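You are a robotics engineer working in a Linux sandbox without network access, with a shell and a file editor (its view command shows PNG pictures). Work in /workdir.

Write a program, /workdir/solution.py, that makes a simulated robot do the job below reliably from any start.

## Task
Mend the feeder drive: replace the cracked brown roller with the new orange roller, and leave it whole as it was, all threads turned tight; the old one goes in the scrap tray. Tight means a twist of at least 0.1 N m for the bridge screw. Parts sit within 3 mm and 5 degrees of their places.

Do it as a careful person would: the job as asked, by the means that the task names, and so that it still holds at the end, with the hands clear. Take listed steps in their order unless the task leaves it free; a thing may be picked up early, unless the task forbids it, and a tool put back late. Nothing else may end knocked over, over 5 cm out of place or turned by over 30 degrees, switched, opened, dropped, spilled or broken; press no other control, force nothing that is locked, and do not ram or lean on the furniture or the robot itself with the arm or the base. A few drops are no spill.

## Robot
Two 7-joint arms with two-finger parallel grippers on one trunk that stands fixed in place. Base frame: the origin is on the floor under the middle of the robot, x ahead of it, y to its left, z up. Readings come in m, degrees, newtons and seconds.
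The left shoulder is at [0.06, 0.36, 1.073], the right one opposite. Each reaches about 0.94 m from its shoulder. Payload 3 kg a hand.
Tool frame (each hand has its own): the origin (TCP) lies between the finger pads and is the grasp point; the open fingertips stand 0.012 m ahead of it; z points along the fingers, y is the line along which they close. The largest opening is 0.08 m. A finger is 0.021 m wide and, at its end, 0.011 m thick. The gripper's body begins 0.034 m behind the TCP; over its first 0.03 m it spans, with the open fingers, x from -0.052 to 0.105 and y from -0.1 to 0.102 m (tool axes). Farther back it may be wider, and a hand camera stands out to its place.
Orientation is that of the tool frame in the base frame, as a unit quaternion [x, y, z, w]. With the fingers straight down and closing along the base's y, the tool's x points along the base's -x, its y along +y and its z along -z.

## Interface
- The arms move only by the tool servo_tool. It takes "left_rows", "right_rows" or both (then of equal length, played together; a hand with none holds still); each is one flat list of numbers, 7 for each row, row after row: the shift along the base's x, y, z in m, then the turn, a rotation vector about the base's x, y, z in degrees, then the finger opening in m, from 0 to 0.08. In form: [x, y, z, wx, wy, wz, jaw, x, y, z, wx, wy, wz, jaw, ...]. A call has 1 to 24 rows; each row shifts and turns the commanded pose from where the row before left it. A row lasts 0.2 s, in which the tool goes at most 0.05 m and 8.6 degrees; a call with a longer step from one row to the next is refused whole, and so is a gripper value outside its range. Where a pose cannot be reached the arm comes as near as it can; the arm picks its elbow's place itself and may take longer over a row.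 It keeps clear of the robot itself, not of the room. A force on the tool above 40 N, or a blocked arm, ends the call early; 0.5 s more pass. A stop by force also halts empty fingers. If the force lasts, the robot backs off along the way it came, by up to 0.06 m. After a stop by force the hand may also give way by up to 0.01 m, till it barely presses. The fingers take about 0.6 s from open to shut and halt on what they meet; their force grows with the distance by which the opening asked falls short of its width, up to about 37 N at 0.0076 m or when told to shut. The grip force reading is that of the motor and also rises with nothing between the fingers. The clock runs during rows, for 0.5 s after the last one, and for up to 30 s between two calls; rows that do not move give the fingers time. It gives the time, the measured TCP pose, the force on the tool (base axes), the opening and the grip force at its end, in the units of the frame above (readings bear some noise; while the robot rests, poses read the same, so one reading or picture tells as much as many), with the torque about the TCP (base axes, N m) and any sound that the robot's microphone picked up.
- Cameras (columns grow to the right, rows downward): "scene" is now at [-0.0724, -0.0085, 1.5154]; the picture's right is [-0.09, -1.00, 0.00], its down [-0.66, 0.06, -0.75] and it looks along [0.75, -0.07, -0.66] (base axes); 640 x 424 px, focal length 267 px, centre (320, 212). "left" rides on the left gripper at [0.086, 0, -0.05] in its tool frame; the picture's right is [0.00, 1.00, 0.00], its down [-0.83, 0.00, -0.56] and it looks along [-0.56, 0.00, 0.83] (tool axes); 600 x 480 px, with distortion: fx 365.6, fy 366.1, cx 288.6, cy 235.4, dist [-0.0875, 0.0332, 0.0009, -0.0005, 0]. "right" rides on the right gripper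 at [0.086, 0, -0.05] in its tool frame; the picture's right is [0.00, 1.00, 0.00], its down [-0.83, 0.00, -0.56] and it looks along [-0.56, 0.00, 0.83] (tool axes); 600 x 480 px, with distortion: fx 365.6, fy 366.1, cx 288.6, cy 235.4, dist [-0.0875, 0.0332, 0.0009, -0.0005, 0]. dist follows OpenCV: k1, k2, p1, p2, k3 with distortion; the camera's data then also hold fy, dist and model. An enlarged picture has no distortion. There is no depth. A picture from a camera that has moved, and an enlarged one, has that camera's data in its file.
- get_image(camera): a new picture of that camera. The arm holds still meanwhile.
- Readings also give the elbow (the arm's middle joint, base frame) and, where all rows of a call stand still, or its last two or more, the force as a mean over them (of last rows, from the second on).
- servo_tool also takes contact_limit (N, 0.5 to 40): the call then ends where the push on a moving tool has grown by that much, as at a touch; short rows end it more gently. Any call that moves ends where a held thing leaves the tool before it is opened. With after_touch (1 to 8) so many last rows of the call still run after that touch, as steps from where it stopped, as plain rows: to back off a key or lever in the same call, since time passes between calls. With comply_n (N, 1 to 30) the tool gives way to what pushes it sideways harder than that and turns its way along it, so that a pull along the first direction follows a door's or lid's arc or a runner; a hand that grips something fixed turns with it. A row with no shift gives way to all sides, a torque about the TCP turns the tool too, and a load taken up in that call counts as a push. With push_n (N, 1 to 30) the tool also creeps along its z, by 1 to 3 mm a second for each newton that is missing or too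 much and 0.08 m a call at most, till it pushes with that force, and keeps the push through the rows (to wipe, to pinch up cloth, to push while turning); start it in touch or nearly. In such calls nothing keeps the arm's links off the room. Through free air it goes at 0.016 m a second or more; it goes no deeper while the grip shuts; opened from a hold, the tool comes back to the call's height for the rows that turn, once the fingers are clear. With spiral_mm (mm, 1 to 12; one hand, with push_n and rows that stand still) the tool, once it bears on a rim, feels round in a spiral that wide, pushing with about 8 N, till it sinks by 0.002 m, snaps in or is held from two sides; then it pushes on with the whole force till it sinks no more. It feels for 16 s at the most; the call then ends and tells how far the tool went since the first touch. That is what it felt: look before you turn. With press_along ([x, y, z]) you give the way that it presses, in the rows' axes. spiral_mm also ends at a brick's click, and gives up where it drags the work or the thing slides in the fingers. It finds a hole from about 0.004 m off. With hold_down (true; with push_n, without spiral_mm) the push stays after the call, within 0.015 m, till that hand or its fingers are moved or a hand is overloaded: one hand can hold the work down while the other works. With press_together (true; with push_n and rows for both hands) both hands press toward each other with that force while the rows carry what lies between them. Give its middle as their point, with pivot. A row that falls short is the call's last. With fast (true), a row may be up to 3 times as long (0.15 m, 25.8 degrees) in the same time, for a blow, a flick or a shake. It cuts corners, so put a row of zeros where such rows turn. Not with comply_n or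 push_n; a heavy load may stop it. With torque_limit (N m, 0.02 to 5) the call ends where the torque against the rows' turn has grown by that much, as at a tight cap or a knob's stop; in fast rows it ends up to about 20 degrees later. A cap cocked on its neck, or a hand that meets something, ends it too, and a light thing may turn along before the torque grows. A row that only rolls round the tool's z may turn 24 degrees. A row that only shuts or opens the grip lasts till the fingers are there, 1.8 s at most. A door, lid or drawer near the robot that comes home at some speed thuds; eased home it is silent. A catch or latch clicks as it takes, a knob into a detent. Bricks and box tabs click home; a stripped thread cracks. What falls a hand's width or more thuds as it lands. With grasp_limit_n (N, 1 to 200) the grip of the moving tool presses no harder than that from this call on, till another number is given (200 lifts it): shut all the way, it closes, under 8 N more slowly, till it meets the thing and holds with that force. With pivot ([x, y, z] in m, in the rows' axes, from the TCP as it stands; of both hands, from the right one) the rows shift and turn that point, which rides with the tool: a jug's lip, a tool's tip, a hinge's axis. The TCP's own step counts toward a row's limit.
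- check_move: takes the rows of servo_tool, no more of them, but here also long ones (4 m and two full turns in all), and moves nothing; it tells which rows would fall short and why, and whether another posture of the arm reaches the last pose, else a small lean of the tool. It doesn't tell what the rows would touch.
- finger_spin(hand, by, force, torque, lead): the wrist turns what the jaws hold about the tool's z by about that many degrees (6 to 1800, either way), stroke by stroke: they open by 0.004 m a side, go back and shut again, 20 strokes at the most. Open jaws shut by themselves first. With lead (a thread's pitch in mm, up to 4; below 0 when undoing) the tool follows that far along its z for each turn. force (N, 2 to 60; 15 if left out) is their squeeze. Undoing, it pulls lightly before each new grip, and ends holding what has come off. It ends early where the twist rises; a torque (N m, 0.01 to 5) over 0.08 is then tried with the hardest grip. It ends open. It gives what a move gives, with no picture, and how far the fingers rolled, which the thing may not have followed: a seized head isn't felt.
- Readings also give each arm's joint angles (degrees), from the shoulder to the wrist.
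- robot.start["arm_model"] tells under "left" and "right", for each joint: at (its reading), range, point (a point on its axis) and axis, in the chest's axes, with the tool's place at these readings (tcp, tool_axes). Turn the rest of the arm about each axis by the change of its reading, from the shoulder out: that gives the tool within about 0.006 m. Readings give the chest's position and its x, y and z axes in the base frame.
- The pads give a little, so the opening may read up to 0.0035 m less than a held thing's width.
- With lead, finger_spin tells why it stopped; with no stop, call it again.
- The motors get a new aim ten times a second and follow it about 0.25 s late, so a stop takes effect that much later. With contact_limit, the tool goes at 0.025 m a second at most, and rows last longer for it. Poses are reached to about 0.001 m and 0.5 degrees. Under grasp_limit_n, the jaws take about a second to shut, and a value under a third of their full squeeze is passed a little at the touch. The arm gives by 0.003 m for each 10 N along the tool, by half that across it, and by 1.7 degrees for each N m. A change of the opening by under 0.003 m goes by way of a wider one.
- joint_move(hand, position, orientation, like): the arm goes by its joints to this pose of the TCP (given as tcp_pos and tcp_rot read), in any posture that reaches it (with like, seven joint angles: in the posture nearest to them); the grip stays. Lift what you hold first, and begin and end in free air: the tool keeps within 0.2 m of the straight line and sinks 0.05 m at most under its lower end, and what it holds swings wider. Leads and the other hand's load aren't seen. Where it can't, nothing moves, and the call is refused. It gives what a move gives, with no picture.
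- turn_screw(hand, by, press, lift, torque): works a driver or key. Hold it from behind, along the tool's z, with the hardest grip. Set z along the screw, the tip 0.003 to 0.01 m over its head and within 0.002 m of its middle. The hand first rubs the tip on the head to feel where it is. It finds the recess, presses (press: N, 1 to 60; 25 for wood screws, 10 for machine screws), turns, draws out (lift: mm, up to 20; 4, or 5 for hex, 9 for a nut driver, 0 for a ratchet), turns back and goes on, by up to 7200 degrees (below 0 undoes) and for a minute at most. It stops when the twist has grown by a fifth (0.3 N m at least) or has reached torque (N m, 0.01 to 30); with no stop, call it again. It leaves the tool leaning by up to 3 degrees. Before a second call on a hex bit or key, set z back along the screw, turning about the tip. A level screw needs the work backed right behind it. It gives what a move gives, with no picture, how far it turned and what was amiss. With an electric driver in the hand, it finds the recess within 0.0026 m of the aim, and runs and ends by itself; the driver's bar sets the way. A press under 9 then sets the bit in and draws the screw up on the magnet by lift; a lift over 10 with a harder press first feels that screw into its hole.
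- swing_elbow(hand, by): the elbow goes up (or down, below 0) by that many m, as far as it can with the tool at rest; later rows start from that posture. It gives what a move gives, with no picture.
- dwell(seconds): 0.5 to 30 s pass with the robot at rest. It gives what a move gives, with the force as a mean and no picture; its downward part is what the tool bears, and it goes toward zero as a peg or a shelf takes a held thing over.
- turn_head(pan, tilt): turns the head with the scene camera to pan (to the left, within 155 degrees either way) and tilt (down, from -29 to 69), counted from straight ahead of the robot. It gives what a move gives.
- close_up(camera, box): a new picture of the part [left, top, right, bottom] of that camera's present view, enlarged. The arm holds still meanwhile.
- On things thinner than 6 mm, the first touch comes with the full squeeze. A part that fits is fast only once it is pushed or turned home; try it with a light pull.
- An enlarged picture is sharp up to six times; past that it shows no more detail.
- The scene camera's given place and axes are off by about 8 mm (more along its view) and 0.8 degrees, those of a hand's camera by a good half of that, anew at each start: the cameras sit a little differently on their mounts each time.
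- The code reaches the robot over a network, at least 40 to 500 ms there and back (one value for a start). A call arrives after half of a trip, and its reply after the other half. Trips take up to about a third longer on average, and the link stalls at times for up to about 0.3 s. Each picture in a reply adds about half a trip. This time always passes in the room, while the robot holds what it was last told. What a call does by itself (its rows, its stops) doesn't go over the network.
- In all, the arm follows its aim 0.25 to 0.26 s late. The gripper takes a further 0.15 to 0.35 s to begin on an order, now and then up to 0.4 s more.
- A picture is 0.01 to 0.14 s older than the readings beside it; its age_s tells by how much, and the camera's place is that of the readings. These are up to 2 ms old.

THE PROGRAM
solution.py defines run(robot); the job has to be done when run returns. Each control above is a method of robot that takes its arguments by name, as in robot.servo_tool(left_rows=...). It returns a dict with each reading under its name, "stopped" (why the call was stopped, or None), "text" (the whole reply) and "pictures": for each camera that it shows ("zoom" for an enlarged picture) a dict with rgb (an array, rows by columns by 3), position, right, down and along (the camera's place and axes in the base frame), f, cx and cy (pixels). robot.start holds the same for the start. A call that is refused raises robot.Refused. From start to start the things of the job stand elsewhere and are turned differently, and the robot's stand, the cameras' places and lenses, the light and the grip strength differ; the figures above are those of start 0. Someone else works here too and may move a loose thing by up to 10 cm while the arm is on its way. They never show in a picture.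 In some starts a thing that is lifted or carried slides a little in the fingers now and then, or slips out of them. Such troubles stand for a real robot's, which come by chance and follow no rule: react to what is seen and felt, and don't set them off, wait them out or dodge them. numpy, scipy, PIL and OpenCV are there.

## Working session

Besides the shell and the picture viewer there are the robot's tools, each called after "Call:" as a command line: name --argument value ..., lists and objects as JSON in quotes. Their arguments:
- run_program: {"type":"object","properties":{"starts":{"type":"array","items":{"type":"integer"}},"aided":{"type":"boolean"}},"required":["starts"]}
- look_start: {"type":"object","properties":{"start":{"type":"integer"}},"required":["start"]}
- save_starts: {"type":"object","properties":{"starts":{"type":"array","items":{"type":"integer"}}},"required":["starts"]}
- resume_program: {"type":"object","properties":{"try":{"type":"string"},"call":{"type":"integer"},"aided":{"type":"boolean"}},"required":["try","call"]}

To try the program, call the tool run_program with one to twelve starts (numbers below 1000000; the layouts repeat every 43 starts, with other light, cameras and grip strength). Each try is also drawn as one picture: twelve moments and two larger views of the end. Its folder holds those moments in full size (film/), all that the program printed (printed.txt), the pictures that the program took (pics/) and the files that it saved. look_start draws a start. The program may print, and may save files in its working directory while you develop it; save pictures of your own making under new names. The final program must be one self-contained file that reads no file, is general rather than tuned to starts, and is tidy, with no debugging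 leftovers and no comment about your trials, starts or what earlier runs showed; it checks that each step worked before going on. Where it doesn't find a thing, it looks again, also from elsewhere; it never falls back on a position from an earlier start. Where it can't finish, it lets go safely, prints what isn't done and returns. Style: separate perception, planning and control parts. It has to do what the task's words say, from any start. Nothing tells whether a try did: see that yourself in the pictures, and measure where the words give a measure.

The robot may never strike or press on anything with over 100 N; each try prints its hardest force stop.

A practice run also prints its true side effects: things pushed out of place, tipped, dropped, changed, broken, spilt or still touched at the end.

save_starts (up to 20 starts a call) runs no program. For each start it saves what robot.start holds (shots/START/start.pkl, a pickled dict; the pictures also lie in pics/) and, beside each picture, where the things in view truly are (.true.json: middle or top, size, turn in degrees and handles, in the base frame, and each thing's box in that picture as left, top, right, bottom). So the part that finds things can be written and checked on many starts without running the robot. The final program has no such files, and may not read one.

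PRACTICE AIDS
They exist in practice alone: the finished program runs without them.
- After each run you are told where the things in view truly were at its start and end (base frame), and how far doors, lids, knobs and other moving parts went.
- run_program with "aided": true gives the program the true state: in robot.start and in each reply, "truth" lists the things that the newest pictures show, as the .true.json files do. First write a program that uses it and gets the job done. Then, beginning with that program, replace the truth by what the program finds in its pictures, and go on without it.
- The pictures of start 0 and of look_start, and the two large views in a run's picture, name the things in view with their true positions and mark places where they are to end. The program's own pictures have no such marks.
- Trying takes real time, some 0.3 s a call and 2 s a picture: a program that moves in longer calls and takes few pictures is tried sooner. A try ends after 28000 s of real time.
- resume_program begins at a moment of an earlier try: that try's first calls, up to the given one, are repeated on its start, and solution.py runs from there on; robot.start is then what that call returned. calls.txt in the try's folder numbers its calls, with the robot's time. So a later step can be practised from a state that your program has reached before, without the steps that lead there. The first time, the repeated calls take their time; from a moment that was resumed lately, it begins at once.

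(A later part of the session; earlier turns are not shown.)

```bash
cd /workdir; cat src/6_job.py
```

```text
# ======================================================================================================================
# The job
# ======================================================================================================================

class Job:
    """The steps. Each starts from what is known to be done, so that it can be tried again after a setback."""

    def __init__(self, robot):
        self.robot = robot
        self.layout = Layout()
        self.places, self.stack = self.layout.places, self.layout.stack
        self.left, self.right = (Hand(robot, side, self.layout) for side in ("left", "right"))
        self.head_error = np.zeros(3)
        self.head_view = None
        self.home = None  # where the drive stood before it was pulled near
        self.threaded = set(SCREWS)
        self.turned = dict.fromkeys(SCREWS, 0)  # how far the fingers have run each screw in
        self.tight = set()
        self.holster = None  # the hand's pose when it took the screwdriver
        self.doubted = []  # places where a lost part was looked for

    def steps(self):
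        return [("look over the bench", self.look_over_bench),
                ("bring the drive within reach", self.pull_drive_near),
                ("take out the first screw", lambda: self.take_out(SCREWS[0])),
                ("take out the second screw", lambda: self.take_out(SCREWS[1])),
                ("take off the bridge", lambda: self.take_off(BRIDGE)),
                ("take off the spacer", lambda: self.take_off(SPACER)),
                ("take off the cracked roller", lambda: self.take_off(OLD_ROLLER)),
                ("put the cracked roller in the scrap tray", self.scrap_old_roller),
                ("put on the new roller", lambda: self.put_on(NEW_ROLLER)),
                ("put on the spacer", lambda: self.put_on(SPACER)),
                ("put on the bridge", lambda: self.put_on(BRIDGE)),
                ("put in the first screw", lambda: self.put_in(SCREWS[0])),
                ("put in the second screw", lambda: self.put_in(SCREWS[1])),
                ("tighten the screws", self.tighten_screws),
                ("put the screwdriver back", self.return_driver),
                ("put the drive back in its place", lambda: self.slide_drive(self.home))]

    def run(self):
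        undone = []
        for name, step in self.steps():
            if undone or not self.attempt(name, step):
                undone.append(name)
        self.leave()
        print("Not done: " + "; ".join(undone) if undone else "The feeder drive is mended.")

    def attempt(self, name, step):
        for setbacks in range(5):
            try:
                if setbacks:
                    self.recover()
                step()
                return True
            except (Setback, self.robot.Refused) as setback:
                print(f"Trying to {name}: {setback}")
        return False

    def recover(self):
        for hand in (self.left, self.right):
            self.withdraw(hand)

    def withdraw(self, hand):
        """Takes a hand up and away from the work, and lays down a part that it holds."""
        hand.aim = hand.measured
        if hand.load is None:
            hand.grip(hand.jaw or min(0.08, max(hand.gap + 0.01, 0.019)))
        if hand.height < 0.3:
            hand.play(hand.rows_between(hand.aim, raised(hand.aim, 0.09 if hand.load is DRIVER else 0.05), 0.01))
        if isinstance(hand.load, Part):
            self.lay_down(hand)

    def leave(self):
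        """Ends with the hands empty and clear of the work."""
        self.attempt("take the hands away", self.recover)
        if self.right.load is DRIVER:
            self.attempt("put the screwdriver back", self.return_driver)
        for hand in (self.left, self.right):
            try:
                hand.let_go()
                hand.park()
            except (Setback, self.robot.Refused) as setback:
                print(f"While leaving: {setback}")

    # ---- Finding things

    @property
    def drive(self):
        return self.places[DRIVE]

    def overviews(self):
        """Views of the bench: from the head, then from the hands held high."""
        self.left.park()
        self.right.park()
        if self.head_view is None:
            self.robot.turn_head(pan=-4, tilt=44)
            self.head_view = View(self.robot.get_image(camera="scene")["pictures"]["scene"])
        corners = self.head_view.project(grid((0.55, 1.05), (-0.55, 0.42), BENCH))
        box = np.clip([corners.min(axis=0) - 10, corners.max(axis=0) + 10], 0, self.head_view.size)
        view = View(self.robot.close_up(camera="scene", box=box.ravel().tolist())["pictures"]["zoom"])
        view.frame[:3, 3] -= self.head_error
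        yield view
        for hand, y in ((self.right, -0.35), (self.right, -0.05), (self.left, 0.25)):
            hand.travel(upright((0.55, y, 1.12), 0))
            view = hand.look()
            hand.park()
            yield view

    def survey(self, things):
        missing = list(things)
        for count, view in enumerate(self.overviews()):
            for thing in list(missing):
                found = spot(view, thing)
                if found is not None:
                    self.places[thing] = found
                    missing.remove(thing)
            if count == 0 and self.places:
                self.layout.clutter = clutter(view, self.places)
            if not missing:
                return
        raise Setback("can't see the " + " or the ".join(thing.name for thing in missing))

    def look_over_bench(self):
        self.survey([DRIVE, TRAY, DRIVER, NEW_ROLLER])
        seen = self.drive
        self.calibrate()
        error = (seen - self.drive)[:3, 3] * (1, 1, 0)
        if norm(error) < 0.045:
            self.head_error += error
        self.survey([TRAY, DRIVER, NEW_ROLLER])

    def calibrate(self):
        """Sets the right camera's tilt on the hand by the drive, which stands level, and its place by the pads."""
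        hand, ups = self.right, []
        hand.travel(self.drive @ upright((0, -0.05, 0.25), 90), 0.06)
        self.places[DRIVE] = need(spot(hand.look(), DRIVE, around(self.drive, 0.13)), "the drive isn't where it was")
        for yaw in (75, 105):
            tools = [self.drive @ upright((0, -0.042, z), yaw) for z in (0.145, 0.17, 0.2)]
            hand.travel(need(self.layout.roomiest("right", tools, hand.jaw), "the drive is out of reach"))
            picture = hand.picture()
            view = hand.view_of(picture)
            in_camera = inv(view.frame) @ need(find_drive(view, self.drive, True, 1.2), "the drive isn't where it was")
            ups.append((in_camera[:3, 2], hand.aim[2, :3]))
            up_in_camera, up_in_tool = np.mean(ups, axis=0)
            hand.mount[:3, :3] = align(hand.mount[:3, :3] @ up_in_camera, up_in_tool) @ hand.mount[:3, :3]
            hand.register(picture)
            self.places[DRIVE] = levelled(hand.aim @ hand.mount @ in_camera)

    def notice(self, view):
        """Notes where the waiting new roller lies, if it happens to be in view."""
        if NEW_ROLLER in self.places:
            seen = spot(view, NEW_ROLLER, around(self.places[NEW_ROLLER], 0.12))
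            if seen is not None and confirm(view, NEW_ROLLER, seen) is not None:
                self.places[NEW_ROLLER] = seen

    def sight_drive(self, tool, jaw=None):
        """Takes the right hand to a pose given in the drive's frame, and from there measures where the drive is."""
        for _ in range(3):
            before = self.drive
            self.right.travel(need(leaned("right", before @ tool), "the drive is out of reach"), jaw)
            view = self.right.look()
            self.notice(view)
            self.places[DRIVE] = levelled(need(find_drive(view, before, BRIDGE in self.stack), "lost sight of the drive"))
            if norm((self.drive - before)[:3, 3]) < 0.01 and abs(yaw_of(inv(before) @ self.drive)) < 4:
                return view
        raise Setback("the drive doesn't stay put")

    # ---- Sliding the drive by the bridge's knob

    def pull_drive_near(self):
        self.home = self.drive if self.home is None else self.home
        self.slide_drive(self.layout.work_place())

    def slide_drive(self, goal):
        hand, knob = self.right, BRIDGE.seat @ grasp_of(BRIDGE)
        for _ in range(3):
            if norm((goal - self.drive)[:2, 3]) < 0.008:
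                return
            self.sight_drive(raised(knob, 0.05), BRIDGE.jaw)
            shift = pose((goal - self.drive)[:3, 3] * (1, 1, 0))
            ends = [need(leaned("right", tool), "the drive is out of reach")
                    for tool in (self.drive @ knob, shift @ self.drive @ knob)]
            tool = pose(ends[0][:3, 3], max(ends, key=lean_of)[:3, :3])
            hand.move(raised(tool, 0.025))
            hand.descend(tool, BRIDGE)
            hand.pinch("knob", BRIDGE.width)
            hand.move(raised(hand.aim, 0.003), rest=0)
            hand.feel(shift @ hand.aim, 20)
            hand.move(raised(hand.aim, -0.003), rest=0)
            self.places[DRIVE] = pose(hand.aim[:3, 3] - tool[:3, 3]) @ self.drive
            hand.grip(BRIDGE.jaw)
            self.sight_drive(raised(knob, 0.05))
        raise Setback("the drive won't slide")

    # ---- Turning the screws with the fingers

    def straddle(self, screw, roll):
        """Puts the open fingers round a screw's head, just over the bridge, the wrist rolled so far from its middle."""
        hand = self.right
        self.sight_drive(upright((0, 0, 0.115), 90), screw.jaw)
        hand.move(upright(apply(self.drive @ screw.seat, (0, 0, 0.038)), hand.yaw))
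        hand.roll(hand.roll_to_middle + roll)
        hand.trim(raised(hand.aim, -0.01))
        touched = hand.feel(raised(hand.aim, -0.017), 3, 0.0015)
        if not touched or hand.aim[2, 3] - self.drive[2, 3] > BRIDGE_TOP + 0.016:
            raise Setback("the fingers don't get round the screw")
        hand.move(raised(hand.aim, 0.0009), rest=0)

    def screw_holds(self, lift):
        """Pulls lightly at the screw in the fingers."""
        hand, start = self.right, self.right.aim
        holds = hand.feel(raised(start, lift), 3, 0.001)
        hand.move(start, rest=0)
        return holds

    def swing_back(self, screw, start):
        """Lets go of a screw and takes the fingers back to where a stroke starts, clear of the bridge."""
        hand = self.right
        hand.grip(screw.jaw)
        hand.arrive([hand.row((0, 0, 0.003))] + hand.rows_to_roll(hand_yaw("right", start) - hand.yaw) +
                    [hand.row((start - raised(hand.aim, 0.003))[:3, 3]), hand.row()], start)

    def leave_screw(self, screw):
        hand = self.right
        hand.grip(screw.jaw)
        hand.move(raised(hand.aim, 0.03), rest=0)
        hand.roll(hand_yaw("right", self.drive @ grasp_of(screw)) - hand.yaw)

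    def undo(self, screw):
        hand = self.right
        self.straddle(screw, -STROKE / 2)
        start = hand.aim
        for strokes in range(1, 11):
            hand.pinch(screw.name, screw.width)
            hand.roll(STROKE, LEAD)
            if strokes >= 6 and not self.screw_holds(0.002):
                self.threaded.discard(screw)
                return self.leave_screw(screw)
            self.swing_back(screw, raised(start, LEAD * min(strokes, 2)))
        raise Setback("it doesn't come out")

    def run_in(self, screw):
        hand = self.right
        self.straddle(screw, STROKE / 2)
        start = raised(hand.aim, LEAD / 2)
        for _ in range(14):
            self.swing_back(screw, raised(start, LEAD * np.clip((THREAD - self.turned[screw]) / STROKE, 0, 2)))
            hand.pinch(screw.name, screw.width)
            hand.play(hand.rows_to_roll(-STROKE, -LEAD), torque_limit=0.11)
            stroke = hand_yaw("right", start) - hand.yaw
            self.turned[screw] += stroke
            if self.turned[screw] > THREAD + 700 or (self.turned[screw] > THREAD and stroke < 100):
                break
        holds = self.screw_holds(0.004)
        self.leave_screw(screw)
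        if not holds:
            self.turned[screw] = 0
            raise Setback("it doesn't take its thread")
        self.threaded.add(screw)

    def take_out(self, screw):
        if screw in self.threaded:
            self.undo(screw)
        self.take_off(screw)

    def put_in(self, screw):
        self.put_on(screw)
        self.run_in(screw)

    # ---- Moving the parts

    def leads(self, hand, part, last):
        """Places where a loose part may be: where it was last, then whatever looks like it from farther away."""
        if part in self.places:
            yield last
        for yaw in (0, 90):
            tool = upright((*last[:2, 3], BENCH + 0.2), yaw * HANDEDNESS[hand.side]) @ pose((0.08, 0, 0))
            tool[0, 3] -= max(0, overreach(hand.side, tool[:3, 3]))
            hand.travel(tool, 0.08)
            yield from self.likenesses(hand.look(), part, around(last, 0.18))
        for view in self.overviews():
            yield from self.likenesses(view, part, around(last, 0.3))

    def unlike_others(self, view, part):
        """A view in which the things that might be taken for a part are masked."""
        others = {thing: place for thing, place in self.layout.everything([part]).items() if thing not in (DRIVE, BRIDGE, TRAY)}
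        view.clear[cv2.dilate(silhouettes(view, {BLOCK: self.drive, **others}), np.ones((9, 9), np.uint8)) > 0] = 0
        return view

    def likenesses(self, view, part, area):
        self.unlike_others(view, part)
        for _ in range(2):
            found = spot(view, part, area, self.doubted)
            if found is not None:
                self.doubted.append(found[:2, 3])
                yield found

    def measure(self, hand, part):
        """A loose part's pose as the hand over it sees it, or None."""
        place, small = self.places[part], part in SCREWS
        view = hand.look_closely(apply(place, part.waist)) if small else hand.look()
        found = confirm(view, part, place)
        if found is not None:
            return found
        found = spot(self.unlike_others(hand.look() if small else view, part), part, around(place, 0.05))
        point = colour_spot(part, place) if found is None else apply(found, (0, 0, 0.75 * part.height))
        return locate(hand.look_closely(point) if small else view, part, point, self.drive)

    def find(self, hand, part, jaw):
        """Finds a loose part and leaves the open hand over it."""
        last = self.places.get(part, flat((*hand.aim[:2, 3], BENCH)))
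        for place in self.leads(hand, part, last):
            for _ in range(4):
                self.places[part] = place
                tool = self.layout.grasp(hand.side, part, jaw)
                if tool is None:
                    break
                hand.travel(self.layout.above(hand_shape(jaw), raised(tool, 0.15 if part is FALLEN else 0.05)), jaw)
                place, before = self.measure(hand, part), place
                if place is None:
                    break
                if agree(part, place, before):
                    self.places[part] = place
                    return
        self.places[part] = last
        raise Setback(f"can't find the {part.name}")

    def pick_up(self, hand, part):
        jaw = part.jaw + 0.01
        self.find(hand, part, jaw)
        tool = need(self.layout.grasp(hand.side, part, jaw), f"the {part.name} is out of reach")
        self.layout.tried.append(tool)
        hand.travel(self.layout.above(hand_shape(jaw), raised(tool, 0.025)))
        hand.descend(tool, part)
        hand.pinch(part.name, part.width)
        hand.load, hand.held = part, held_as(part, self.places.pop(part), hand.actual)
        self.doubted, self.layout.tried = [], []
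        hand.move(raised(hand.aim, 0.012), 0.01, rest=0)

    def lay_down(self, hand):
        """Stands the held part on a free spot; only the cracked roller goes where the left hand can take it over."""
        part = hand.load

        def cost(points):
            beyond = overreach("left", points) - 0.06
            return 20 * np.maximum(0, beyond) if part is OLD_ROLLER else 0.5 * (beyond < 0.03)

        shape = hand_shape(part.jaw + 0.01) + footprint(part, hand.held)
        tool = need(self.layout.free_spot(hand.side, shape, setting_down(part, hand.held), hand.aim, cost), "no room on the bench")
        hand.travel(raised(tool, 0.024))
        hand.feel(raised(tool, -0.006), 5)
        if hand.aim[2, 3] - tool[2, 3] > 0.006:
            self.layout.block(tool, 0.03)
            raise Setback(f"something is in the way of the {part.name}")
        hand.release(part.jaw)
        self.places[part] = flat((*apply(tool @ hand.held, part.waist)[:2], BENCH), yaw_of(tool @ hand.held))
        hand.move(raised(hand.aim, 0.04), rest=0)

    def take_off(self, part):
        hand, grasp = self.right, part.seat @ grasp_of(part)
        if part in self.stack:
            self.sight_drive(at_height(grasp, 0.115 if BRIDGE in self.stack else 0.09), part.jaw)
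            hand.move(raised(self.drive @ grasp, 0.03), rest=0)
            hand.descend(self.drive @ grasp, part)
            hand.pinch(part.name, part.width)
            held = held_as(part, self.drive @ part.seat, hand.actual)
            if hand.feel(raised(hand.aim, 0.004), 7):
                self.threaded |= {part} & set(SCREWS)
                raise Setback(f"the {part.name} doesn't lift")
            hand.load, hand.held = part, held
            self.stack.remove(part)
            hand.feel(raised(hand.aim, part.mouth - part.seat[2, 3] + 0.004), 10)
        else:
            self.pick_up(hand, part)
        self.lay_down(hand)

    def put_on(self, part):
        hand = self.right
        if part in self.stack:
            return
        self.pick_up(hand, part)
        for _ in range(4):
            if lean_of(hand.held) > 4:
                self.lay_down(hand)
                self.pick_up(hand, part)
        over_pin, hover = part.mouth - part.seat[2, 3], 0.022 if part is BRIDGE else 0.012
        view = self.sight_drive(raised(part.seat, over_pin + hover) @ inv(hand.held))
        hand.held = need(fit_held(view, part, hand.aim, hand.held), f"the {part.name} has shifted in the fingers")
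        if lean_of(hand.held) > 8:
            raise Setback(f"the {part.name} has tipped in the fingers")
        for seated in tries(self.drive @ part.seat @ inv(hand.held), 0.0019, 3, 1.6):
            hand.trim(raised(seated, over_pin + 0.003))
            hand.feel(raised(seated, -0.004), 7, 0.003, comply_n=2)
            if hand.aim[2, 3] - seated[2, 3] < min(0.003, over_pin / 2):
                hand.release(part.jaw)
                self.stack.append(part)
                return hand.move(raised(hand.aim, 0.04), 0.01, rest=0)
            hand.feel(at_height(hand.aim, seated[2, 3] + over_pin + 0.003), 10, comply_n=2)
        raise Setback(f"the {part.name} doesn't go on its pin")

    def scrap_old_roller(self):
        hand = self.left
        self.right.park()
        self.pick_up(hand, OLD_ROLLER)
        for height in (0.12, 0.05):
            tool = need(self.layout.over("left", TRAY, height, OLD_ROLLER.jaw), "the tray is out of reach")
            hand.travel(tool)
            if height > 0.1:
                self.places[TRAY] = need(spot(hand.look(), TRAY, around(self.places[TRAY], 0.13)), "the tray isn't where it was")
        hand.feel(at_height(tool, BENCH + OLD_ROLLER.grip), 4)
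        hand.release(OLD_ROLLER.jaw)
        hand.travel(raised(tool, 0.05))
        scrapped = holds_roller(hand.look(), self.places[TRAY])
        hand.park()
        if not scrapped:
            self.places[OLD_ROLLER] = self.places[TRAY]
            raise Setback("the cracked roller isn't in the tray")

    # ---- The screwdriver

    def sight_driver(self):
        """Measures where the screwdriver stands in its holder, after standing it there if it has fallen."""
        hand = self.right
        for _ in range(4):
            before = self.places[DRIVER] = self.places.pop(HOLDER, self.places.get(DRIVER))
            tool = need(self.layout.over("right", DRIVER, DRIVER_GRIP, 0.06), "the screwdriver is out of reach")
            hand.travel(raised(tool, 0.06), 0.06)
            found = find_cap(hand.look(), before)
            if found is None:
                self.places[HOLDER] = self.places.pop(DRIVER)
                self.retrieve_driver()
            else:
                self.places[DRIVER] = found
                if norm((found - before)[:3, 3]) < 0.01:
                    return pose(apply(found, (0, 0, DRIVER_GRIP)), tool[:3, :3])
        raise Setback("the screwdriver doesn't stand in its holder")

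    def take_driver(self):
        """Draws the screwdriver from its holder; returns its tip in the tool's frame."""
        hand, tool = self.right, self.sight_driver()
        hand.move(raised(tool, 0.045), rest=0)
        hand.descend(tool, DRIVER)
        hand.pinch(DRIVER.name, (0.025, 0.036))
        self.holster = hand.actual
        self.places[HOLDER] = self.places.pop(DRIVER)
        hand.load, hand.held = DRIVER, pose((0, 0, DRIVER_GRIP - 0.003))
        hand.feel(raised(hand.aim, 0.09), 15, comply_n=3)
        tip = self.measure_tip()
        self.places[HOLDER] = flat((*apply(self.holster, tip * (DRIVER_GRIP - HOLDER_TOP) / tip[2])[:2], BENCH))
        return tip

    def measure_tip(self):
        """Finds the tip in the tool's frame: its direction from the camera, its depth by a touch on the bare bench."""
        hand = self.right
        length = hand.held[2, 3]
        bare = [(x, 0, length, 0.012) for x in (0, -0.02, -0.04)] + hand_shape(0.03)
        tool = need(self.layout.free_spot("right", bare, upright((0, 0, BENCH + length), 0), hand.aim), "no room on the bench")
        hand.travel(raised(tool, 0.015))
        guess = apply(hand.aim, hand.held[:3, 3])
        view = hand.look_closely(guess)
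        ray = hand.aim[:3, :3].T @ view.ray(need(tip_pixel(view, guess), "can't see the screwdriver's tip"))
        if not hand.feel(raised(tool, -0.008), 3, 0.002):
            raise Setback("the screwdriver's tip doesn't reach the bench")
        camera = hand.mount[:3, 3]
        hand.held = pose(camera + ray * (hand.height - camera[2]) / ray[2])
        hand.move(raised(hand.aim, 0.02), rest=0)
        return hand.held[:3, 3]

    def tighten_screws(self):
        for screw in SCREWS:
            for _ in range(5):
                if screw not in self.tight:
                    self.tighten(screw)
            if screw not in self.tight:
                raise Setback("a screw doesn't get tight")

    def tighten(self, screw):
        """One stroke: the tip drops into the recess as it turns, and goes on in small steps till the twist is there."""
        hand, u, pressing = self.right, screw.seat[0, 3], {"push_n": 10, "hold_down": True}
        tip = self.measure_tip() if hand.load is DRIVER else self.take_driver()
        self.sight_drive(axis_upright(tip, (u, 0, 0.075), 110))
        hand.move(axis_upright(tip, apply(self.drive, (u, 0, HEAD_TOP + 0.008)), 130))
        hand.trim(raised(hand.aim, -0.005))
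        hand.play([hand.row()] * 6, **pressing)
        hand.play(hand.rows_to_roll(-110, step=8), torque_limit=0.2, **pressing)
        for _ in range(10):
            hand.play(hand.rows_to_roll(-6) + [hand.row()] * 3, **pressing)
            if hand.reading("moment")[2] > TWIST:
                self.tight.add(screw)
                break
        hand.play(hand.rows_to_roll(3) + [hand.row()] * 2, **pressing)
        if hand.feel(raised(hand.aim, 0.015), 16, 0.005):
            raise Setback("the screwdriver sticks in the screw")

    def holster_driver(self, bottom):
        """Lowers the held screwdriver into its holder, toward a pose of the hand. Tells whether it went in."""
        hand = self.right
        for tool in tries(bottom, 0.004, 3):
            hand.move(at_height(tool, hand.aim[2, 3]))
            over = hand.aim
            hand.feel(tool, 7, comply_n=2)
            if hand.aim[2, 3] - tool[2, 3] < 0.02:
                hand.release(0.06)
                self.places[DRIVER] = self.places.pop(HOLDER)
                hand.move(hand.aim @ pose((0, 0, -0.06)), rest=0)
                return True
            hand.feel(at_height(hand.aim, over[2, 3]), 15, comply_n=3)
        return False

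    def retrieve_driver(self):
        """Takes the fallen screwdriver across its handle, and tips the hand to stand it in its holder."""
        hand, hole = self.right, self.places[HOLDER][:3, 3]
        self.pick_up(hand, FALLEN)
        for _ in range(3):
            if hand.gap < 0.02 or apply(hand.held, FALLEN_TIP)[2] < 0 or not is_flat(hand.aim @ hand.held):
                self.lay_down(hand)
                self.pick_up(hand, FALLEN)
        tip = apply(hand.held, FALLEN_TIP)
        yaw = heading(hole - SHOULDERS["right"]) - 50 + 180 * (tip[0] < 0)  # aslant to the arm, as the wrist needs
        bottom = axis_upright(tip, hole + (0, 0, 0.02), yaw)
        aloft = upright((*bottom[:2, 3], BENCH + 0.32), yaw)
        aloft[0, 3] -= max(0, overreach("right", aloft[:3, 3]))
        hand.travel(aloft)
        hand.move(raised(bottom, HOLDER_TOP))
        stands = self.holster_driver(bottom)
        hand.move(raised(hand.aim, 0.06))
        hand.move(aloft)
        if not stands:
            raise Setback("the screwdriver doesn't go into its holder")

    def return_driver(self):
        hand = self.right
        if hand.load is DRIVER:
            tip = self.measure_tip()
            bottom = axis_upright(tip, self.places[HOLDER][:3, 3] - (0, 0, 0.002), hand_yaw("right", self.holster))
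            hand.travel(raised(bottom, HOLDER_TOP + 0.02))
            if not self.holster_driver(bottom):
                raise Setback("the screwdriver doesn't go into its holder")
        self.sight_driver()


def run(robot):
    Job(robot).run()
```

```bash
cd /workdir; cat src/2_things.py src/4_planning.py
```

```text
# ======================================================================================================================
# The things: a thing's frame lies in the middle of its underside
# ======================================================================================================================

BENCH = 0.74
AREA = ((0.45, 1.1), (-0.62, 0.52))
BITE = 0.0065  # from the grasp point to where the pads bear


@dataclass(eq=False)
class Thing:
    name: str
    top: np.ndarray  # points that cover it from above
    colour: str = ""


@dataclass
class Piece:
    """A convex piece of a part."""
    corners: np.ndarray
    colour: str
    marks: list = ()  # polygons that show on its top or, at z = 0, on its underside, each with its colour


@dataclass(eq=False, kw_only=True)
class Part(Thing):
    """A thing that can be picked up from wherever it lies."""
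    pieces: list  # from the bottom up
    grip: float  # height of the grasp point over its underside
    width: tuple  # the least and the most that the opening may be while it is held
    jaw: float  # the opening that fits round it on its seat
    rests: list  # the tilts, about its y and x axes, in which it may come to rest
    steady: float  # the tilt from which it surely drops back upright
    slides: tuple = (0,)  # how far along its y axis it may be gripped from its middle
    seat: np.ndarray = None  # its pose on the drive
    mouth: float = 0.055  # height over the bench at which it meets its pin or hole

    @property
    def height(self):
        return self.top[0, 2]

    @property
    def radius(self):
        return self.top[:, :2].max(axis=0).min()

    @property
    def oblong(self):
        return self.top[:, :2].max() > 2 * self.radius

    @cached_property
    def corners(self):
        return np.vstack([piece.corners for piece in self.pieces])

    @property
    def waist(self):
        """The point that belongs between the pads, however it lies."""
        return np.array([0, 0, self.grip - BITE])

    def lowest(self, frame):
        return apply(frame, self.corners)[:, 2].min()


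def slab(length, width, height):
    return grid(np.arange(-length / 2, length / 2 + 1e-6, 0.002), np.arange(-width / 2, width / 2 + 1e-6, 0.002), height)


def disc(radius, height):
    points = slab(2 * radius, 2 * radius, height)
    return points[norm(points[:, :2], axis=1) <= radius]


PLATE_TOP, PIN_TOP, BRIDGE_TOP, HEAD_TOP = 0.016, 0.055, 0.051, 0.056
ROLLER_PIN, POSTS = 0.0225, (0.07, -0.07)
STROKE, LEAD = 244, 0.0007  # what the fingers turn a screw by in one grip, and how far that moves it
THREAD = 1200  # what a screw takes at the least before its head comes down on the bridge
TWIST = 0.27  # N m that a screw is tightened to
HOLDER_TOP, DRIVER_GRIP, CAP_MIDDLE, DRIVER_TOP = 0.07, 0.183, 0.196, 0.209

BLOCK = Thing("black block", slab(0.02, 0.044, 0.05) - (0.096, 0, 0))
DRIVE = Thing("feeder drive", np.vstack([
    slab(0.22, 0.11, PLATE_TOP), BLOCK.top, slab(0.012, 0.024, 0.04) + (0, 0.04, 0),
    disc(0.023, 0.04) - (ROLLER_PIN, 0, 0), *(disc(0.009, 0.047) + (u, 0, 0) for u in POSTS),
    *(disc(0.004, PIN_TOP) + (u, 0, 0) for u in (ROLLER_PIN, -ROLLER_PIN))]))
TRAY = Thing("scrap tray", slab(0.13, 0.1, 0.03), "red")
HOLDER = Thing("holder", disc(0.04, HOLDER_TOP))
DRIVER = Thing("screwdriver", np.vstack([HOLDER.top, disc(0.018, DRIVER_TOP)]), "yellow")


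def ring(name, colour, radius, height, core, **fields):
    marks = [(circle(core, (0, 0, z), 20), "any") for z in (0, height)]
    return Part(name, disc(radius, height), colour, rests=[(0, tilt) for tilt in (0, 20, 45, 70, 90)], steady=45,
                pieces=[Piece(cylinder(radius - 0.0002, 0.0003, height - 0.0003), colour, marks)], **fields)


BRIDGE = Part("bridge", np.vstack([slab(0.016, 0.022, 0.021), slab(0.164, 0.024, 0.004)]), "black",
              pieces=[Piece(grid((-0.082, 0.082), (-0.012, 0.012), (0, 0.004)), "any",
                            [(rectangle((-0.082, 0.082), (-0.012, 0.012), 0.004), "any")] +
                            [(circle(0.004, (x, 0, z), 20), "dark") for x in (*POSTS, ROLLER_PIN, -ROLLER_PIN) for z in (0, 0.004)]),
                      Piece(grid((-0.0076, 0.0076), (-0.011, 0.011), (0.004, 0.0192)), "dark")],
              seat=flat((0, 0, 0.047)), grip=0.0228, width=(0.0123, 0.0183), jaw=0.03,
              rests=[(0, 0), (8, 0), (17, 0), (0, 25), (0, 90), (8, 90), (-8, 90)], steady=60)
SPACER = ring("spacer", "yellow", 0.01, 0.009, 0.0043, seat=flat((ROLLER_PIN, 0, 0.037)), grip=0.0135, width=(0.0156, 0.0216), jaw=0.032)
OLD_ROLLER, NEW_ROLLER = (
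    ring(name, colour, 0.018, 0.018, 0.009, seat=flat((ROLLER_PIN, 0, 0.019), 65), grip=0.017, width=(0.031, 0.039), jaw=0.046)
    for name, colour in (("cracked roller", "brown"), ("new roller", "orange")))
SCREWS = [Part("screw", disc(0.006, 0.012), "edge",
               pieces=[Piece(np.vstack([circle(0.0021), cylinder(0.0029, 0.0008, 0.008)]), "any", [(circle(0.0021, count=12), "any")]),
                       Piece(np.vstack([cylinder(0.0055, 0.008, 0.011), circle(0.0044, (0, 0, 0.012))]), "any",
                             [(circle(0.0044, (0, 0, 0.012)), "any")])],
               seat=flat((u, 0, 0.047)), grip=0.0168, width=(0.0065, 0.0125), jaw=0.019, mouth=BRIDGE_TOP,
               rests=[(0, tilt) for tilt in (0, 71, 90, 180)], steady=5) for u in POSTS]


def barrel(colour, *sections):
    """A round piece of the lying screwdriver, from pairs of a distance toward its tip and a radius."""
    return Piece(apply(DRIVER_AXIS, np.vstack([circle(radius, (0, 0, along), 16) for along, radius in sections])), colour)


DRIVER_AXIS = pose((0, 0, 0.016), turn("x", -93.5))
FALLEN_TIP = apply(DRIVER_AXIS, (0, 0, 0.164))
FALLEN = Part("fallen screwdriver", np.vstack([slab(0.032, 0.104, 0.032) + (0, 0.005, 0), slab(0.004, 0.108, 0.014) + (0, 0.11, 0)]),
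              "black", pieces=[barrel("yellow", (-0.031, 0.016), (-0.04, 0.0135), (-0.046, 0.005)),
                               barrel("any", (0.057, 0.0027), (0.163, 0.0027)),
                               barrel("yellow", (0.033, 0.013), (0.053, 0.0135), (0.057, 0.01)),
                               barrel("dark", (0.032, 0.013), (0.012, 0.016), (-0.031, 0.016))],
              grip=0.017, width=(0.002, 0.036), jaw=0.04, slides=(0, 0.02, -0.02, 0.04, 0.08, 0.11),
              rests=[(0, tilt) for tilt in (0, -8, -16, 10, 25)], steady=60)

# ======================================================================================================================
# Planning
# ======================================================================================================================

DOWN = np.diag([-1.0, 1, -1])
SHOULDERS = {"left": np.array([0.06, 0.36, 1.073]), "right": np.array([0.06, -0.36, 1.073])}
HANDEDNESS = {"left": -1, "right": 1}
REACH = 0.76  # from the shoulder, for an upright hand with some bend left in the arm
ARM, WRIST, WRIST_OFFSET = 0.702, 0.207, 0.088  # shoulder to wrist; from there along and across the hand's axis
LEAN = 32  # how far a hand may be tipped with its fingertips on the bench
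FINGERTIPS = grid((-0.0105, 0.0105), 0, 0.012)


def upright(position, yaw):
    return pose(position, turn("z", yaw) @ DOWN)


def hand_yaw(side, tool):
    """The hand's turn about the vertical, counted through the range that its wrist can roll."""
    return wrap(heading(tool[:2, 1]) - 90, heading(tool[:3, 3] - SHOULDERS[side]) + 45 * HANDEDNESS[side])


def grasp_of(part):
    """The tool's pose in the frame of a part that it holds."""
    return upright((0, 0, part.grip), 90)


def overreach(side, points):
    return norm((points - SHOULDERS[side])[..., :2], axis=-1) - REACH


def reaches(side, tool):
    shoulder = (SHOULDERS[side] - tool[:3, 3]) @ tool[:3, :3]
    return np.hypot(norm(shoulder[:2]) - WRIST_OFFSET, shoulder[2] + WRIST) < ARM


def tipped(tool, angle):
    return tool @ pose(rotation=turn("y", angle))


def leans(side, tool, step=3):
    """The pose, tipped ever more about the fingers' closing line, wherever that has the wrist within reach."""
    tools = [tipped(tool, angle) for angle in sorted(range(-24, 25, step), key=abs)]
    return [tool for tool in tools if reaches(side, tool)]


def leaned(side, tool):
    return next(iter(leans(side, tool)), None)


def handy(side, yaws):
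    """Those of some yaws that the wrist rolls to with ease, the easiest first."""
    yaws = wrap(np.asarray(yaws) * HANDEDNESS[side], 65)
    return [yaw * HANDEDNESS[side] for yaw in sorted(yaws, key=lambda yaw: abs(yaw - 10)) if -70 < yaw < 200]


def grasp_on(part, place, yaw, pitch):
    """The hand's pose with a part's waist between the pads, or as near to that as the fingertips can get down."""
    rotation = tipped(upright((0, 0, 0), yaw), pitch)[:3, :3]
    if part is BRIDGE:
        rotation = align(rotation[:, 1], place[:3, 0] * np.sign(place[:3, 0] @ rotation[:, 1])) @ rotation
    tool = pose(apply(place, part.waist), rotation) @ pose((0, 0, -BITE))
    if part is BRIDGE:
        tool = pose(place[:3, 2] * max(0, 0.0085 - apply(inv(place) @ tool, FINGERTIPS)[:, 2].min())) @ tool
    elif pitch:
        tool = tool @ pose((np.clip(sunk(tool, part.lowest(place)) / tool[2, 0], -0.005, 0.005), 0, 0))
    return raised(tool, sunk(tool, part.lowest(place)))


def sunk(tool, floor):
    return max(0, floor + 0.0005 - apply(tool, FINGERTIPS)[:, 2].min())


def held_as(part, place, tool):
    """A part's pose in the tool's frame once the fingers have squared it up and centred it between them."""
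    held = inv(tool) @ place
    held = held @ flat((0, 0, 0), wrap(heading(-held[1]), 0, 180 if part is FALLEN else 360))
    return pose(-apply(held, part.waist) * (0, 1, 0)) @ held


def likeness(tool, other):
    """From 1 for the same hand pose down to 0 for one that puts the fingers or the body elsewhere."""
    body = [(0, 0, 0), (0, 0.05, -0.05)]
    return max(0, 1 - norm(apply(tool, body) - apply(other, body)) / 0.03)


def awkwardness(part, place, tool):
    """What speaks against a grasp, in metres of room: a leaning hand, or one that can't stand the part upright."""
    held = inv(tool) @ place
    if part is FALLEN:
        corners = apply(held, part.corners)
        into_palm = -0.031 - np.min(corners[:, 2], where=np.abs(corners[:, 0]) < 0.1, initial=-0.031)
        return 0.03 * abs(held[2, 1] - 0.4) + 0.1 * norm(apply(held, part.waist)) + 5 * into_palm
    return 6e-4 * abs(pitch_of(tool)) + 9e-4 * max(0, lean_of(held) - LEAN - part.steady)


def setting_down(part, held):
    """The hand's pose that sets a held part down at the origin, as nearly upright as the hand can lean."""
    pitch = pitch_of(inv(held))
    tool = tipped(upright((0, 0, 0), 0), np.clip(pitch, -LEAN, LEAN))
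    tool = pose(-apply(tool @ held, part.waist) * (1, 1, 0) + (0, 0, BENCH - part.lowest(tool @ held))) @ tool
    return raised(tool, sunk(tool, BENCH))


def glide(side, start, end, step):
    """Poses from one to another, each within a row's travel of the one before."""
    yaws = np.array([hand_yaw(side, tool) for tool in (start, end)])
    tilts = np.array([Rotation.from_matrix(tool[:3, :3] @ DOWN @ turn("z", -yaw)).as_rotvec(degrees=True)
                      for yaw, tool in zip(yaws, (start, end))])
    steps = np.c_[[start[:3, 3], end[:3, 3]], tilts]
    count = int(max(norm(end[:3, 3] - start[:3, 3]) / step, (np.ptp(yaws) + norm(tilts[1] - tilts[0])) / 8.2)) + 1
    return [twist(weights @ steps) @ upright((0, 0, 0), weights @ yaws)
            for weights in np.linspace((1, 0), (0, 1), count + 1)[1:]]


def tries(seated, step, rings, bias=1):
    """A hand pose that should seat a thing, then others ever farther off; with a bias, mainly along the fingers' width."""
    shifts = [step * np.array([i + j / 2, 0.87 * j, 0]) for i, j in product(range(-4, 5), repeat=2)]
    shifts.sort(key=lambda shift: norm(shift * (1, bias, 0)))
    return [pose(turn("z", heading(seated[:, 1]) - 90) @ shift) @ seated
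            for shift in shifts if norm(shift * (1, bias, 0)) < (rings + 0.1) * step]


def at_height(tool, z):
    return raised(tool, z - tool[2, 3])


def axis_upright(tip, point, yaw):
    """The tool's pose that stands a held screwdriver upright with its tip on a point."""
    rotation = turn("z", yaw) @ DOWN @ align(tip, (0, 0, 1))
    return pose(point - rotation @ tip, rotation)


# A shape is a list of discs (x, y, z, radius) that cover a body from below.

def hand_shape(jaw):
    fingers = [(0, side * (jaw / 2 + out), z, radius) for side in (1, -1)
               for out, z, radius in ((0.005, 0.012, 0.012), (0.015, -0.012, 0.015))]
    return fingers + [(x, y, -0.034, radius) for x, y, radius in
                      ((0, 0, 0.052), (0, 0.065, 0.042), (0, -0.065, 0.042), (0.075, 0, 0.035))] + [(0, 0, -0.15, 0.08)]


def footprint(thing, frame=np.eye(4)):
    lows, highs = thing.top[:, :2].min(axis=0), thing.top[:, :2].max(axis=0)
    radius = min(*highs, 0.02)
    spots = grid(*(np.linspace(low + radius, high - radius, int((high - low) / radius - 0.01)) for low, high in zip(lows, highs)), 0)
    return [(*point, radius) for point in apply(frame, spots)]


def cells_of(points):
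    cells = np.rint((points[:, :2] - CELLS[0, 0, :2]) / CELL).astype(int)
    return tuple(np.clip(cells, 0, np.array(CELLS.shape[:2]) - 1).T)


class Layout:
    """Where the things stand, and the room that this leaves."""

    def __init__(self):
        self.places = {}
        self.stack = [OLD_ROLLER, SPACER, BRIDGE, *SCREWS]  # the parts that are on the drive
        self.clutter = np.zeros(CELLS.shape[:2])
        self.tried = []  # grasps that haven't got the part which is being picked up

    def everything(self, without=()):
        """The poses of the things, those on the drive included."""
        places = {thing: frame for thing, frame in self.places.items() if thing not in without}
        if DRIVE in places:
            places.update({part: places[DRIVE] @ part.seat for part in self.stack if part not in without})
        return places

    def block(self, frame, radius):
        self.clutter[cells_of(apply(flat(frame[:3, 3]), disc(radius, 0)))] = LOW

    def room(self, shape, frames, without=(), floor=BENCH):
        """For each pose of a shape over a floor, the least sideways gap to anything that stands as high."""
        heights, frames = self.clutter.copy(), np.array(frames)
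        for thing, frame in self.everything(without).items():
            points = apply(frame, thing.top)
            np.maximum.at(heights, cells_of(points), points[:, 2] - BENCH)
        discs = np.array(shape)
        points = (frames[:, None, :3, :3] @ discs[:, :3, None])[..., 0] + frames[:, None, :3, 3]
        levels = np.round((np.maximum(floor, points[..., 2] - 0.006) - BENCH) / 0.002) * 0.002
        gaps = np.ones(levels.shape)
        for level in np.unique(levels[levels < heights.max()]):
            gaps[levels == level] = distance_transform_edt(heights <= level, sampling=CELL)[cells_of(points[levels == level])]
        return np.min(gaps - discs[:, 3], axis=1)

    def route(self, side, shape, start, end, floor):
        """The corners of a way to a pose. It keeps above a floor, and rises over whatever is in the way."""
        way, levels = [start] + glide(side, start, end, 0.01), floor + np.arange(0, 0.55, 0.035) ** 2
        blocked = self.room(shape, [at_height(tool, z) for z in levels for tool in way]) < 0.014
        heights = levels[blocked.reshape(len(levels), -1)[:-1].sum(axis=0)]
        heights = np.minimum(np.maximum.accumulate(heights), np.maximum.accumulate(heights[::-1])[::-1])
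        corners = [at_height(start, heights[0])]
        for i in np.flatnonzero(np.diff(heights)):
            tool = way[i] if heights[i + 1] > heights[i] else way[i + 1]
            corners += [at_height(tool, heights[i]), at_height(tool, heights[i + 1])]
        return corners + [at_height(end, heights[-1]), end]

    def above(self, shape, tool):
        """A pose, raised as far as it takes to give a shape room."""
        tools = [raised(tool, rise) for rise in np.arange(0, 0.25, 0.01)]
        return tools[np.argmax(self.room(shape, tools) > 0.003)]

    def roomiest(self, side, tools, jaw, without=()):
        """Of hand poses in order of liking, the first with room to spare or else the roomiest, leaned to be in reach."""
        tools = [leaning for tool in tools for leaning in leans(side, tool, 6)]
        if not tools:
            return None
        room = self.room(hand_shape(jaw), tools, without)
        return tools[np.argmax(np.minimum(room, 0.015) - 6e-4 * np.array([lean_of(tool) for tool in tools]))]

    def over(self, side, thing, height, jaw):
        """A hand pose at some height over a thing, turned any way."""
        point = apply(self.places[thing], (0, 0, height))
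        return self.roomiest(side, [upright(point, yaw) for yaw in handy(side, range(0, 360, 15))], jaw, [thing])

    def grasp(self, side, part, jaw):
        """A hand pose on a loose part that has room, and from which the part can be stood upright."""
        place = self.places[part]
        if part.oblong:
            yaws = [yaw for turned in (90, 270) for yaw in handy(side, [yaw_of(place) + turned])]
        else:
            yaws = handy(side, range(0, 360, 15) if abs(place[2, 2]) > 0.98 else heading(place[:, 2]) + np.array([0, 180]))
        tools = [grasp_on(part, place @ pose((0, slide, 0)), yaw, pitch)
                 for slide, yaw, pitch in product(part.slides, yaws, range(-LEAN, LEAN + 1, 8))]
        tools = [tool for tool in tools if reaches(side, tool)]
        if not tools:
            return None
        costs = [awkwardness(part, place, tool) + sum(0.015 * likeness(tool, tried) for tried in self.tried) for tool in tools]
        floor = BENCH if part.lowest(place) < BENCH + 0.008 else part.lowest(place) + 0.004
        return tools[np.argmax(np.minimum(self.room(hand_shape(jaw), tools, [part], floor), 0.015) - np.round(costs, 4))]

    def free_spot(self, side, shape, tool, near, cost=lambda points: 0):
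        """Shifts and turns a hand pose to where a shape has room, close to a pose and well in from the bench's edge."""
        points = CELLS[::3, ::3].reshape(-1, 3) * (1, 1, 0)
        points = points[overreach(side, points) < 0]
        turns = np.arange(-180, 180, 30)
        yaws = handy(side, hand_yaw(side, near) + turns)
        tools = np.array([flat(point, yaw) @ tool for yaw in yaws for point in points])
        points = tools[:, :3, 3]
        room = self.room(shape, tools)
        fits = (room > 0.004) & [reaches(side, tool) for tool in tools]
        inland = distance_transform_edt(self.clutter != NO_BENCH, sampling=CELL)[cells_of(points)]
        detour = norm(points[:, :2] - near[:2, 3], axis=1)
        detour += 5e-4 * np.abs(np.repeat(yaws, len(tools) // len(yaws)) - hand_yaw(side, near))
        stretch = np.maximum(0, overreach(side, points) + WRIST * abs(tool[2, 0]))
        scores = 12 * np.minimum(room, 0.03) + 3 * np.minimum(inland, 0.1) - detour - 3 * stretch - cost(points)
        return tools[fits][np.argmax(scores[fits])] if fits.any() else None

    def work_place(self):
        """The nearest place for the drive where the right hand can reach both screws and spin round them."""
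        shifts = grid(*[np.arange(-0.14, 0.141, 0.01)] * 2, 0)
        drives = np.array([pose(shift) @ self.places[DRIVE] for shift in shifts])
        screws = drives[:, None, :3, :] @ np.array([(u, 0, 0, 1) for u in POSTS])[:, :, None]
        spare = -overreach("right", screws[..., 0]).max(axis=1) + 0.015
        spin = self.room([(u, 0, BRIDGE_TOP + 0.046, 0.11) for u in POSTS], drives, [DRIVE]) + 0.002
        ways = [[pose(shift * share) @ self.places[DRIVE] for shift in shifts] for share in np.linspace(0, 1, 8)]
        slide = np.array([self.room(footprint(DRIVE), way, [DRIVE]) for way in ways])
        slide = 0.015 + np.minimum(slide - np.minimum(slide[0], 0.015), 0).min(axis=0)
        return drives[np.argmax(20 * np.minimum(np.min([spare, spin, slide], axis=0), 0.015) - norm(shifts, axis=1))]
```

```bash
cd /workdir; cat src/5_control.py; cat dev/L.sh dev/T.sh; ls runs | tail -15
```

```text
# ======================================================================================================================
# Control
# ======================================================================================================================

class Setback(Exception):
    """A step didn't work out. It may be tried again after a fresh look."""


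def need(value, lack):
    if value is None:
        raise Setback(lack)
    return value


class Hand:
    """One arm with its gripper and its camera."""

    def __init__(self, robot, side, layout):
        self.robot, self.side, self.layout = robot, side, layout
        self.reply = robot.start
        self.aim = self.measured
        self.jaw = min(0.08, self.gap)
        self.load, self.held = None, None  # the thing in the fingers, and its pose in the tool's frame
        self.mount = inv(self.aim) @ View(robot.start["pictures"][side]).frame
        self.register(robot.start["pictures"][side])

    # ---- Readings

    def reading(self, name):
        return np.array(self.reply[f"{self.side}_{name}"], float)

    @property
    def measured(self):
        return pose(self.reading("tcp_pos"), Rotation.from_quat(self.reading("tcp_rot")).as_matrix())

    @property
    def actual(self):
        """Where the hand most likely is: the arm misses its aim by more than the readings are off."""
        return pose(0.2 * self.aim[:3, 3] + 0.8 * self.measured[:3, 3], self.measured[:3, :3])

    @property
    def gap(self):
        return float(self.reading("finger_gap"))

    @property
    def height(self):
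        return self.aim[2, 3] - BENCH

    @property
    def yaw(self):
        return hand_yaw(self.side, self.aim)

    @property
    def roll_to_middle(self):
        """The turn about the vertical that brings the right wrist to the middle of its range."""
        return self.reading("joint angles")[6] - np.mean(self.robot.start["arm_model"][self.side]["range"][6])

    # ---- The camera

    def register(self, picture):
        """Sets the camera's place on the hand by where the finger pads show in a picture."""
        pads = fit_pads(View(picture, self.mount), np.eye(4), self.gap)
        if pads is not None:
            self.mount = inv(pads) @ self.mount

    def picture(self):
        self.aim = self.actual
        return self.robot.get_image(camera=self.side)["pictures"][self.side]

    def view_of(self, picture):
        view = View(picture, self.aim @ self.mount)
        view.mask_fingers(self.aim, self.gap)
        return view

    def look(self):
        return self.view_of(self.picture())

    def look_closely(self, point):
        middle = View(self.robot.start["pictures"][self.side], self.aim @ self.mount).project(point)
        middle = np.clip(middle, (100, 80), (500, 400))
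        box = np.r_[middle - (100, 80), middle + (100, 80)]
        return View(self.robot.close_up(camera=self.side, box=box.tolist())["pictures"]["zoom"], self.aim @ self.mount)

    # ---- Motion

    def play(self, rows, **options):
        """Plays rows; tells whether they ran to their end."""
        for first in range(0, len(rows), 24):
            batch = np.array(rows[first:first + 24])
            self.reply = self.robot.servo_tool(**{f"{self.side}_rows": batch.ravel().tolist()}, **options)
            for row in batch:
                self.aim = pose(self.aim[:3, 3] + row[:3], twist(row[:6])[:3, :3] @ self.aim[:3, :3])
            yielded = options.keys() & {"comply_n", "push_n"} or "out of reach" in self.reply["text"]
            if yielded or self.reply["stopped"]:
                self.aim = self.measured
            self.check_load()
            if self.reply["stopped"]:
                return False
        return True

    def row(self, shift=(0, 0, 0), rotation=(0, 0, 0)):
        return np.r_[shift, rotation, self.jaw]

    def rows_between(self, start, end, step):
        poses = [start] + glide(self.side, start, end, step)
        return [self.row(after[:3, 3] - before[:3, 3],
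                         Rotation.from_matrix(after[:3, :3] @ before[:3, :3].T).as_rotvec(degrees=True))
                for before, after in zip(poses, poses[1:])]

    def rows_to_roll(self, angle, rise=0, step=24):
        count = int(abs(angle) / step) + 1
        return [self.row((0, 0, rise / count), (0, 0, angle / count))] * count

    def arrive(self, rows, target):
        if not self.play(rows):
            raise Setback(f"the {self.side} hand was stopped on its way")
        if 0.002 < norm(self.aim[:3, 3] - target[:3, 3]) < 0.03:
            self.play(self.rows_between(self.aim, target, 0.01) + [self.row()])
        if norm(self.measured[:3, 3] - target[:3, 3]) > 0.01:
            raise Setback(f"the {self.side} hand can't get where it should")

    def move(self, target, step=0.02, rest=1):
        self.arrive(self.rows_between(self.aim, target, step) + [self.row()] * rest, target)

    def trim(self, target):
        """Goes to a pose, and then takes up what the arm has missed it by."""
        self.move(target, 0.01)
        self.aim = self.actual
        self.move(target, rest=0)

    def travel(self, target, jaw=None):
        """Goes to a pose in free air, over whatever is in the way."""
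        jaw = self.jaw if jaw is None else jaw
        shape = hand_shape(max(jaw, self.gap))
        if self.load is not None:
            shape += [(*self.held[:3, 3], 0.01)] if self.load is DRIVER else footprint(self.load, self.held)
        heights = self.aim[2, 3], target[2, 3]
        floor = min(heights) if self.load else min(max(heights), BENCH + 0.2)
        corners, rows = [self.aim] + self.layout.route(self.side, shape, self.aim, target, floor), []
        for start, end in zip(corners, corners[1:]):
            rows += self.rows_between(start, end, 0.02 if self.load else 0.03)
            self.jaw = jaw
        self.arrive(rows + [self.row()] * 2, target)

    def feel(self, target, force, step=0.004, **options):
        """Goes gently toward a pose; tells whether it met something on the way."""
        return not self.play(self.rows_between(self.aim, target, step), contact_limit=force, **options)

    def descend(self, target, thing):
        """Brings the open fingers down round a thing."""
        self.feel(target, 5)
        if self.aim[2, 3] - target[2, 3] > 0.0035:
            raise Setback(f"something is in the way of the {thing.name}")

    def roll(self, angle, rise=0):
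        self.arrive(self.rows_to_roll(angle, rise), raised(self.aim, rise))

    def park(self):
        self.travel(upright((0.45, -0.45 * HANDEDNESS[self.side], 1.08), 0))

    # ---- The fingers

    def grip(self, jaw):
        self.jaw = jaw
        self.play([self.row()] * 2)

    def pinch(self, thing, width):
        self.grip(0)
        if not width[0] < self.gap < width[1]:
            raise Setback(f"the fingers missed the {thing}")

    def release(self, jaw):
        self.load = None
        self.grip(jaw)

    def let_go(self):
        """Lowers whatever is still in the fingers till it rests on something, and opens them."""
        if self.load is not None:
            self.load, lifted = None, self.aim
            self.feel(at_height(self.aim, BENCH), 5)
            self.grip(self.gap + 0.015)
            self.move(lifted)

    def check_load(self):
        if self.load is not None and self.gap < 0.002:
            lost, self.load = self.load, None
            raise Setback(f"the {lost.name} slipped out of the fingers")


#!/bin/bash
# L.sh run [from] [to] : log lines between two call numbers
f=$(ls -d /workdir/runs/$1 2>/dev/null || ls -d /workdir/runs/$1* | tail -1)/log.txt
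awk -v a=${2:-0} -v b=${3:-99999} -v T=${T:-0} '/^[0-9]+ /{n=$1} n>=a && n<=b && (T || !/^ +T:/)' $f | cut -c1-${W:-210}
#!/bin/bash
# T.sh run from to pattern : log with the truth of things that match
T=1 W=3000 /workdir/dev/L.sh $1 $2 $3 | python3 -c "
import sys,re
last=None
for l in sys.stdin:
    l=l.rstrip()
    if l.strip().startswith('T:'):
        l='; '.join(x.strip() for x in l.split('T:')[1].split(';') if re.search('$4',x))
        if l and l!=last: print('      T',l)
        last=l
    else: print(l.replace('; the commanded pose is now the measured one','').replace('approached as far as the arm can: ','')[:${W:-230}])"
053_start3
053_start6
053_start9
054_start43
054_start44
054_start48
054_start49
054_start50
054_start51
054_start53
054_start55
054_start56
054_start58
054_start59
054_start61
```

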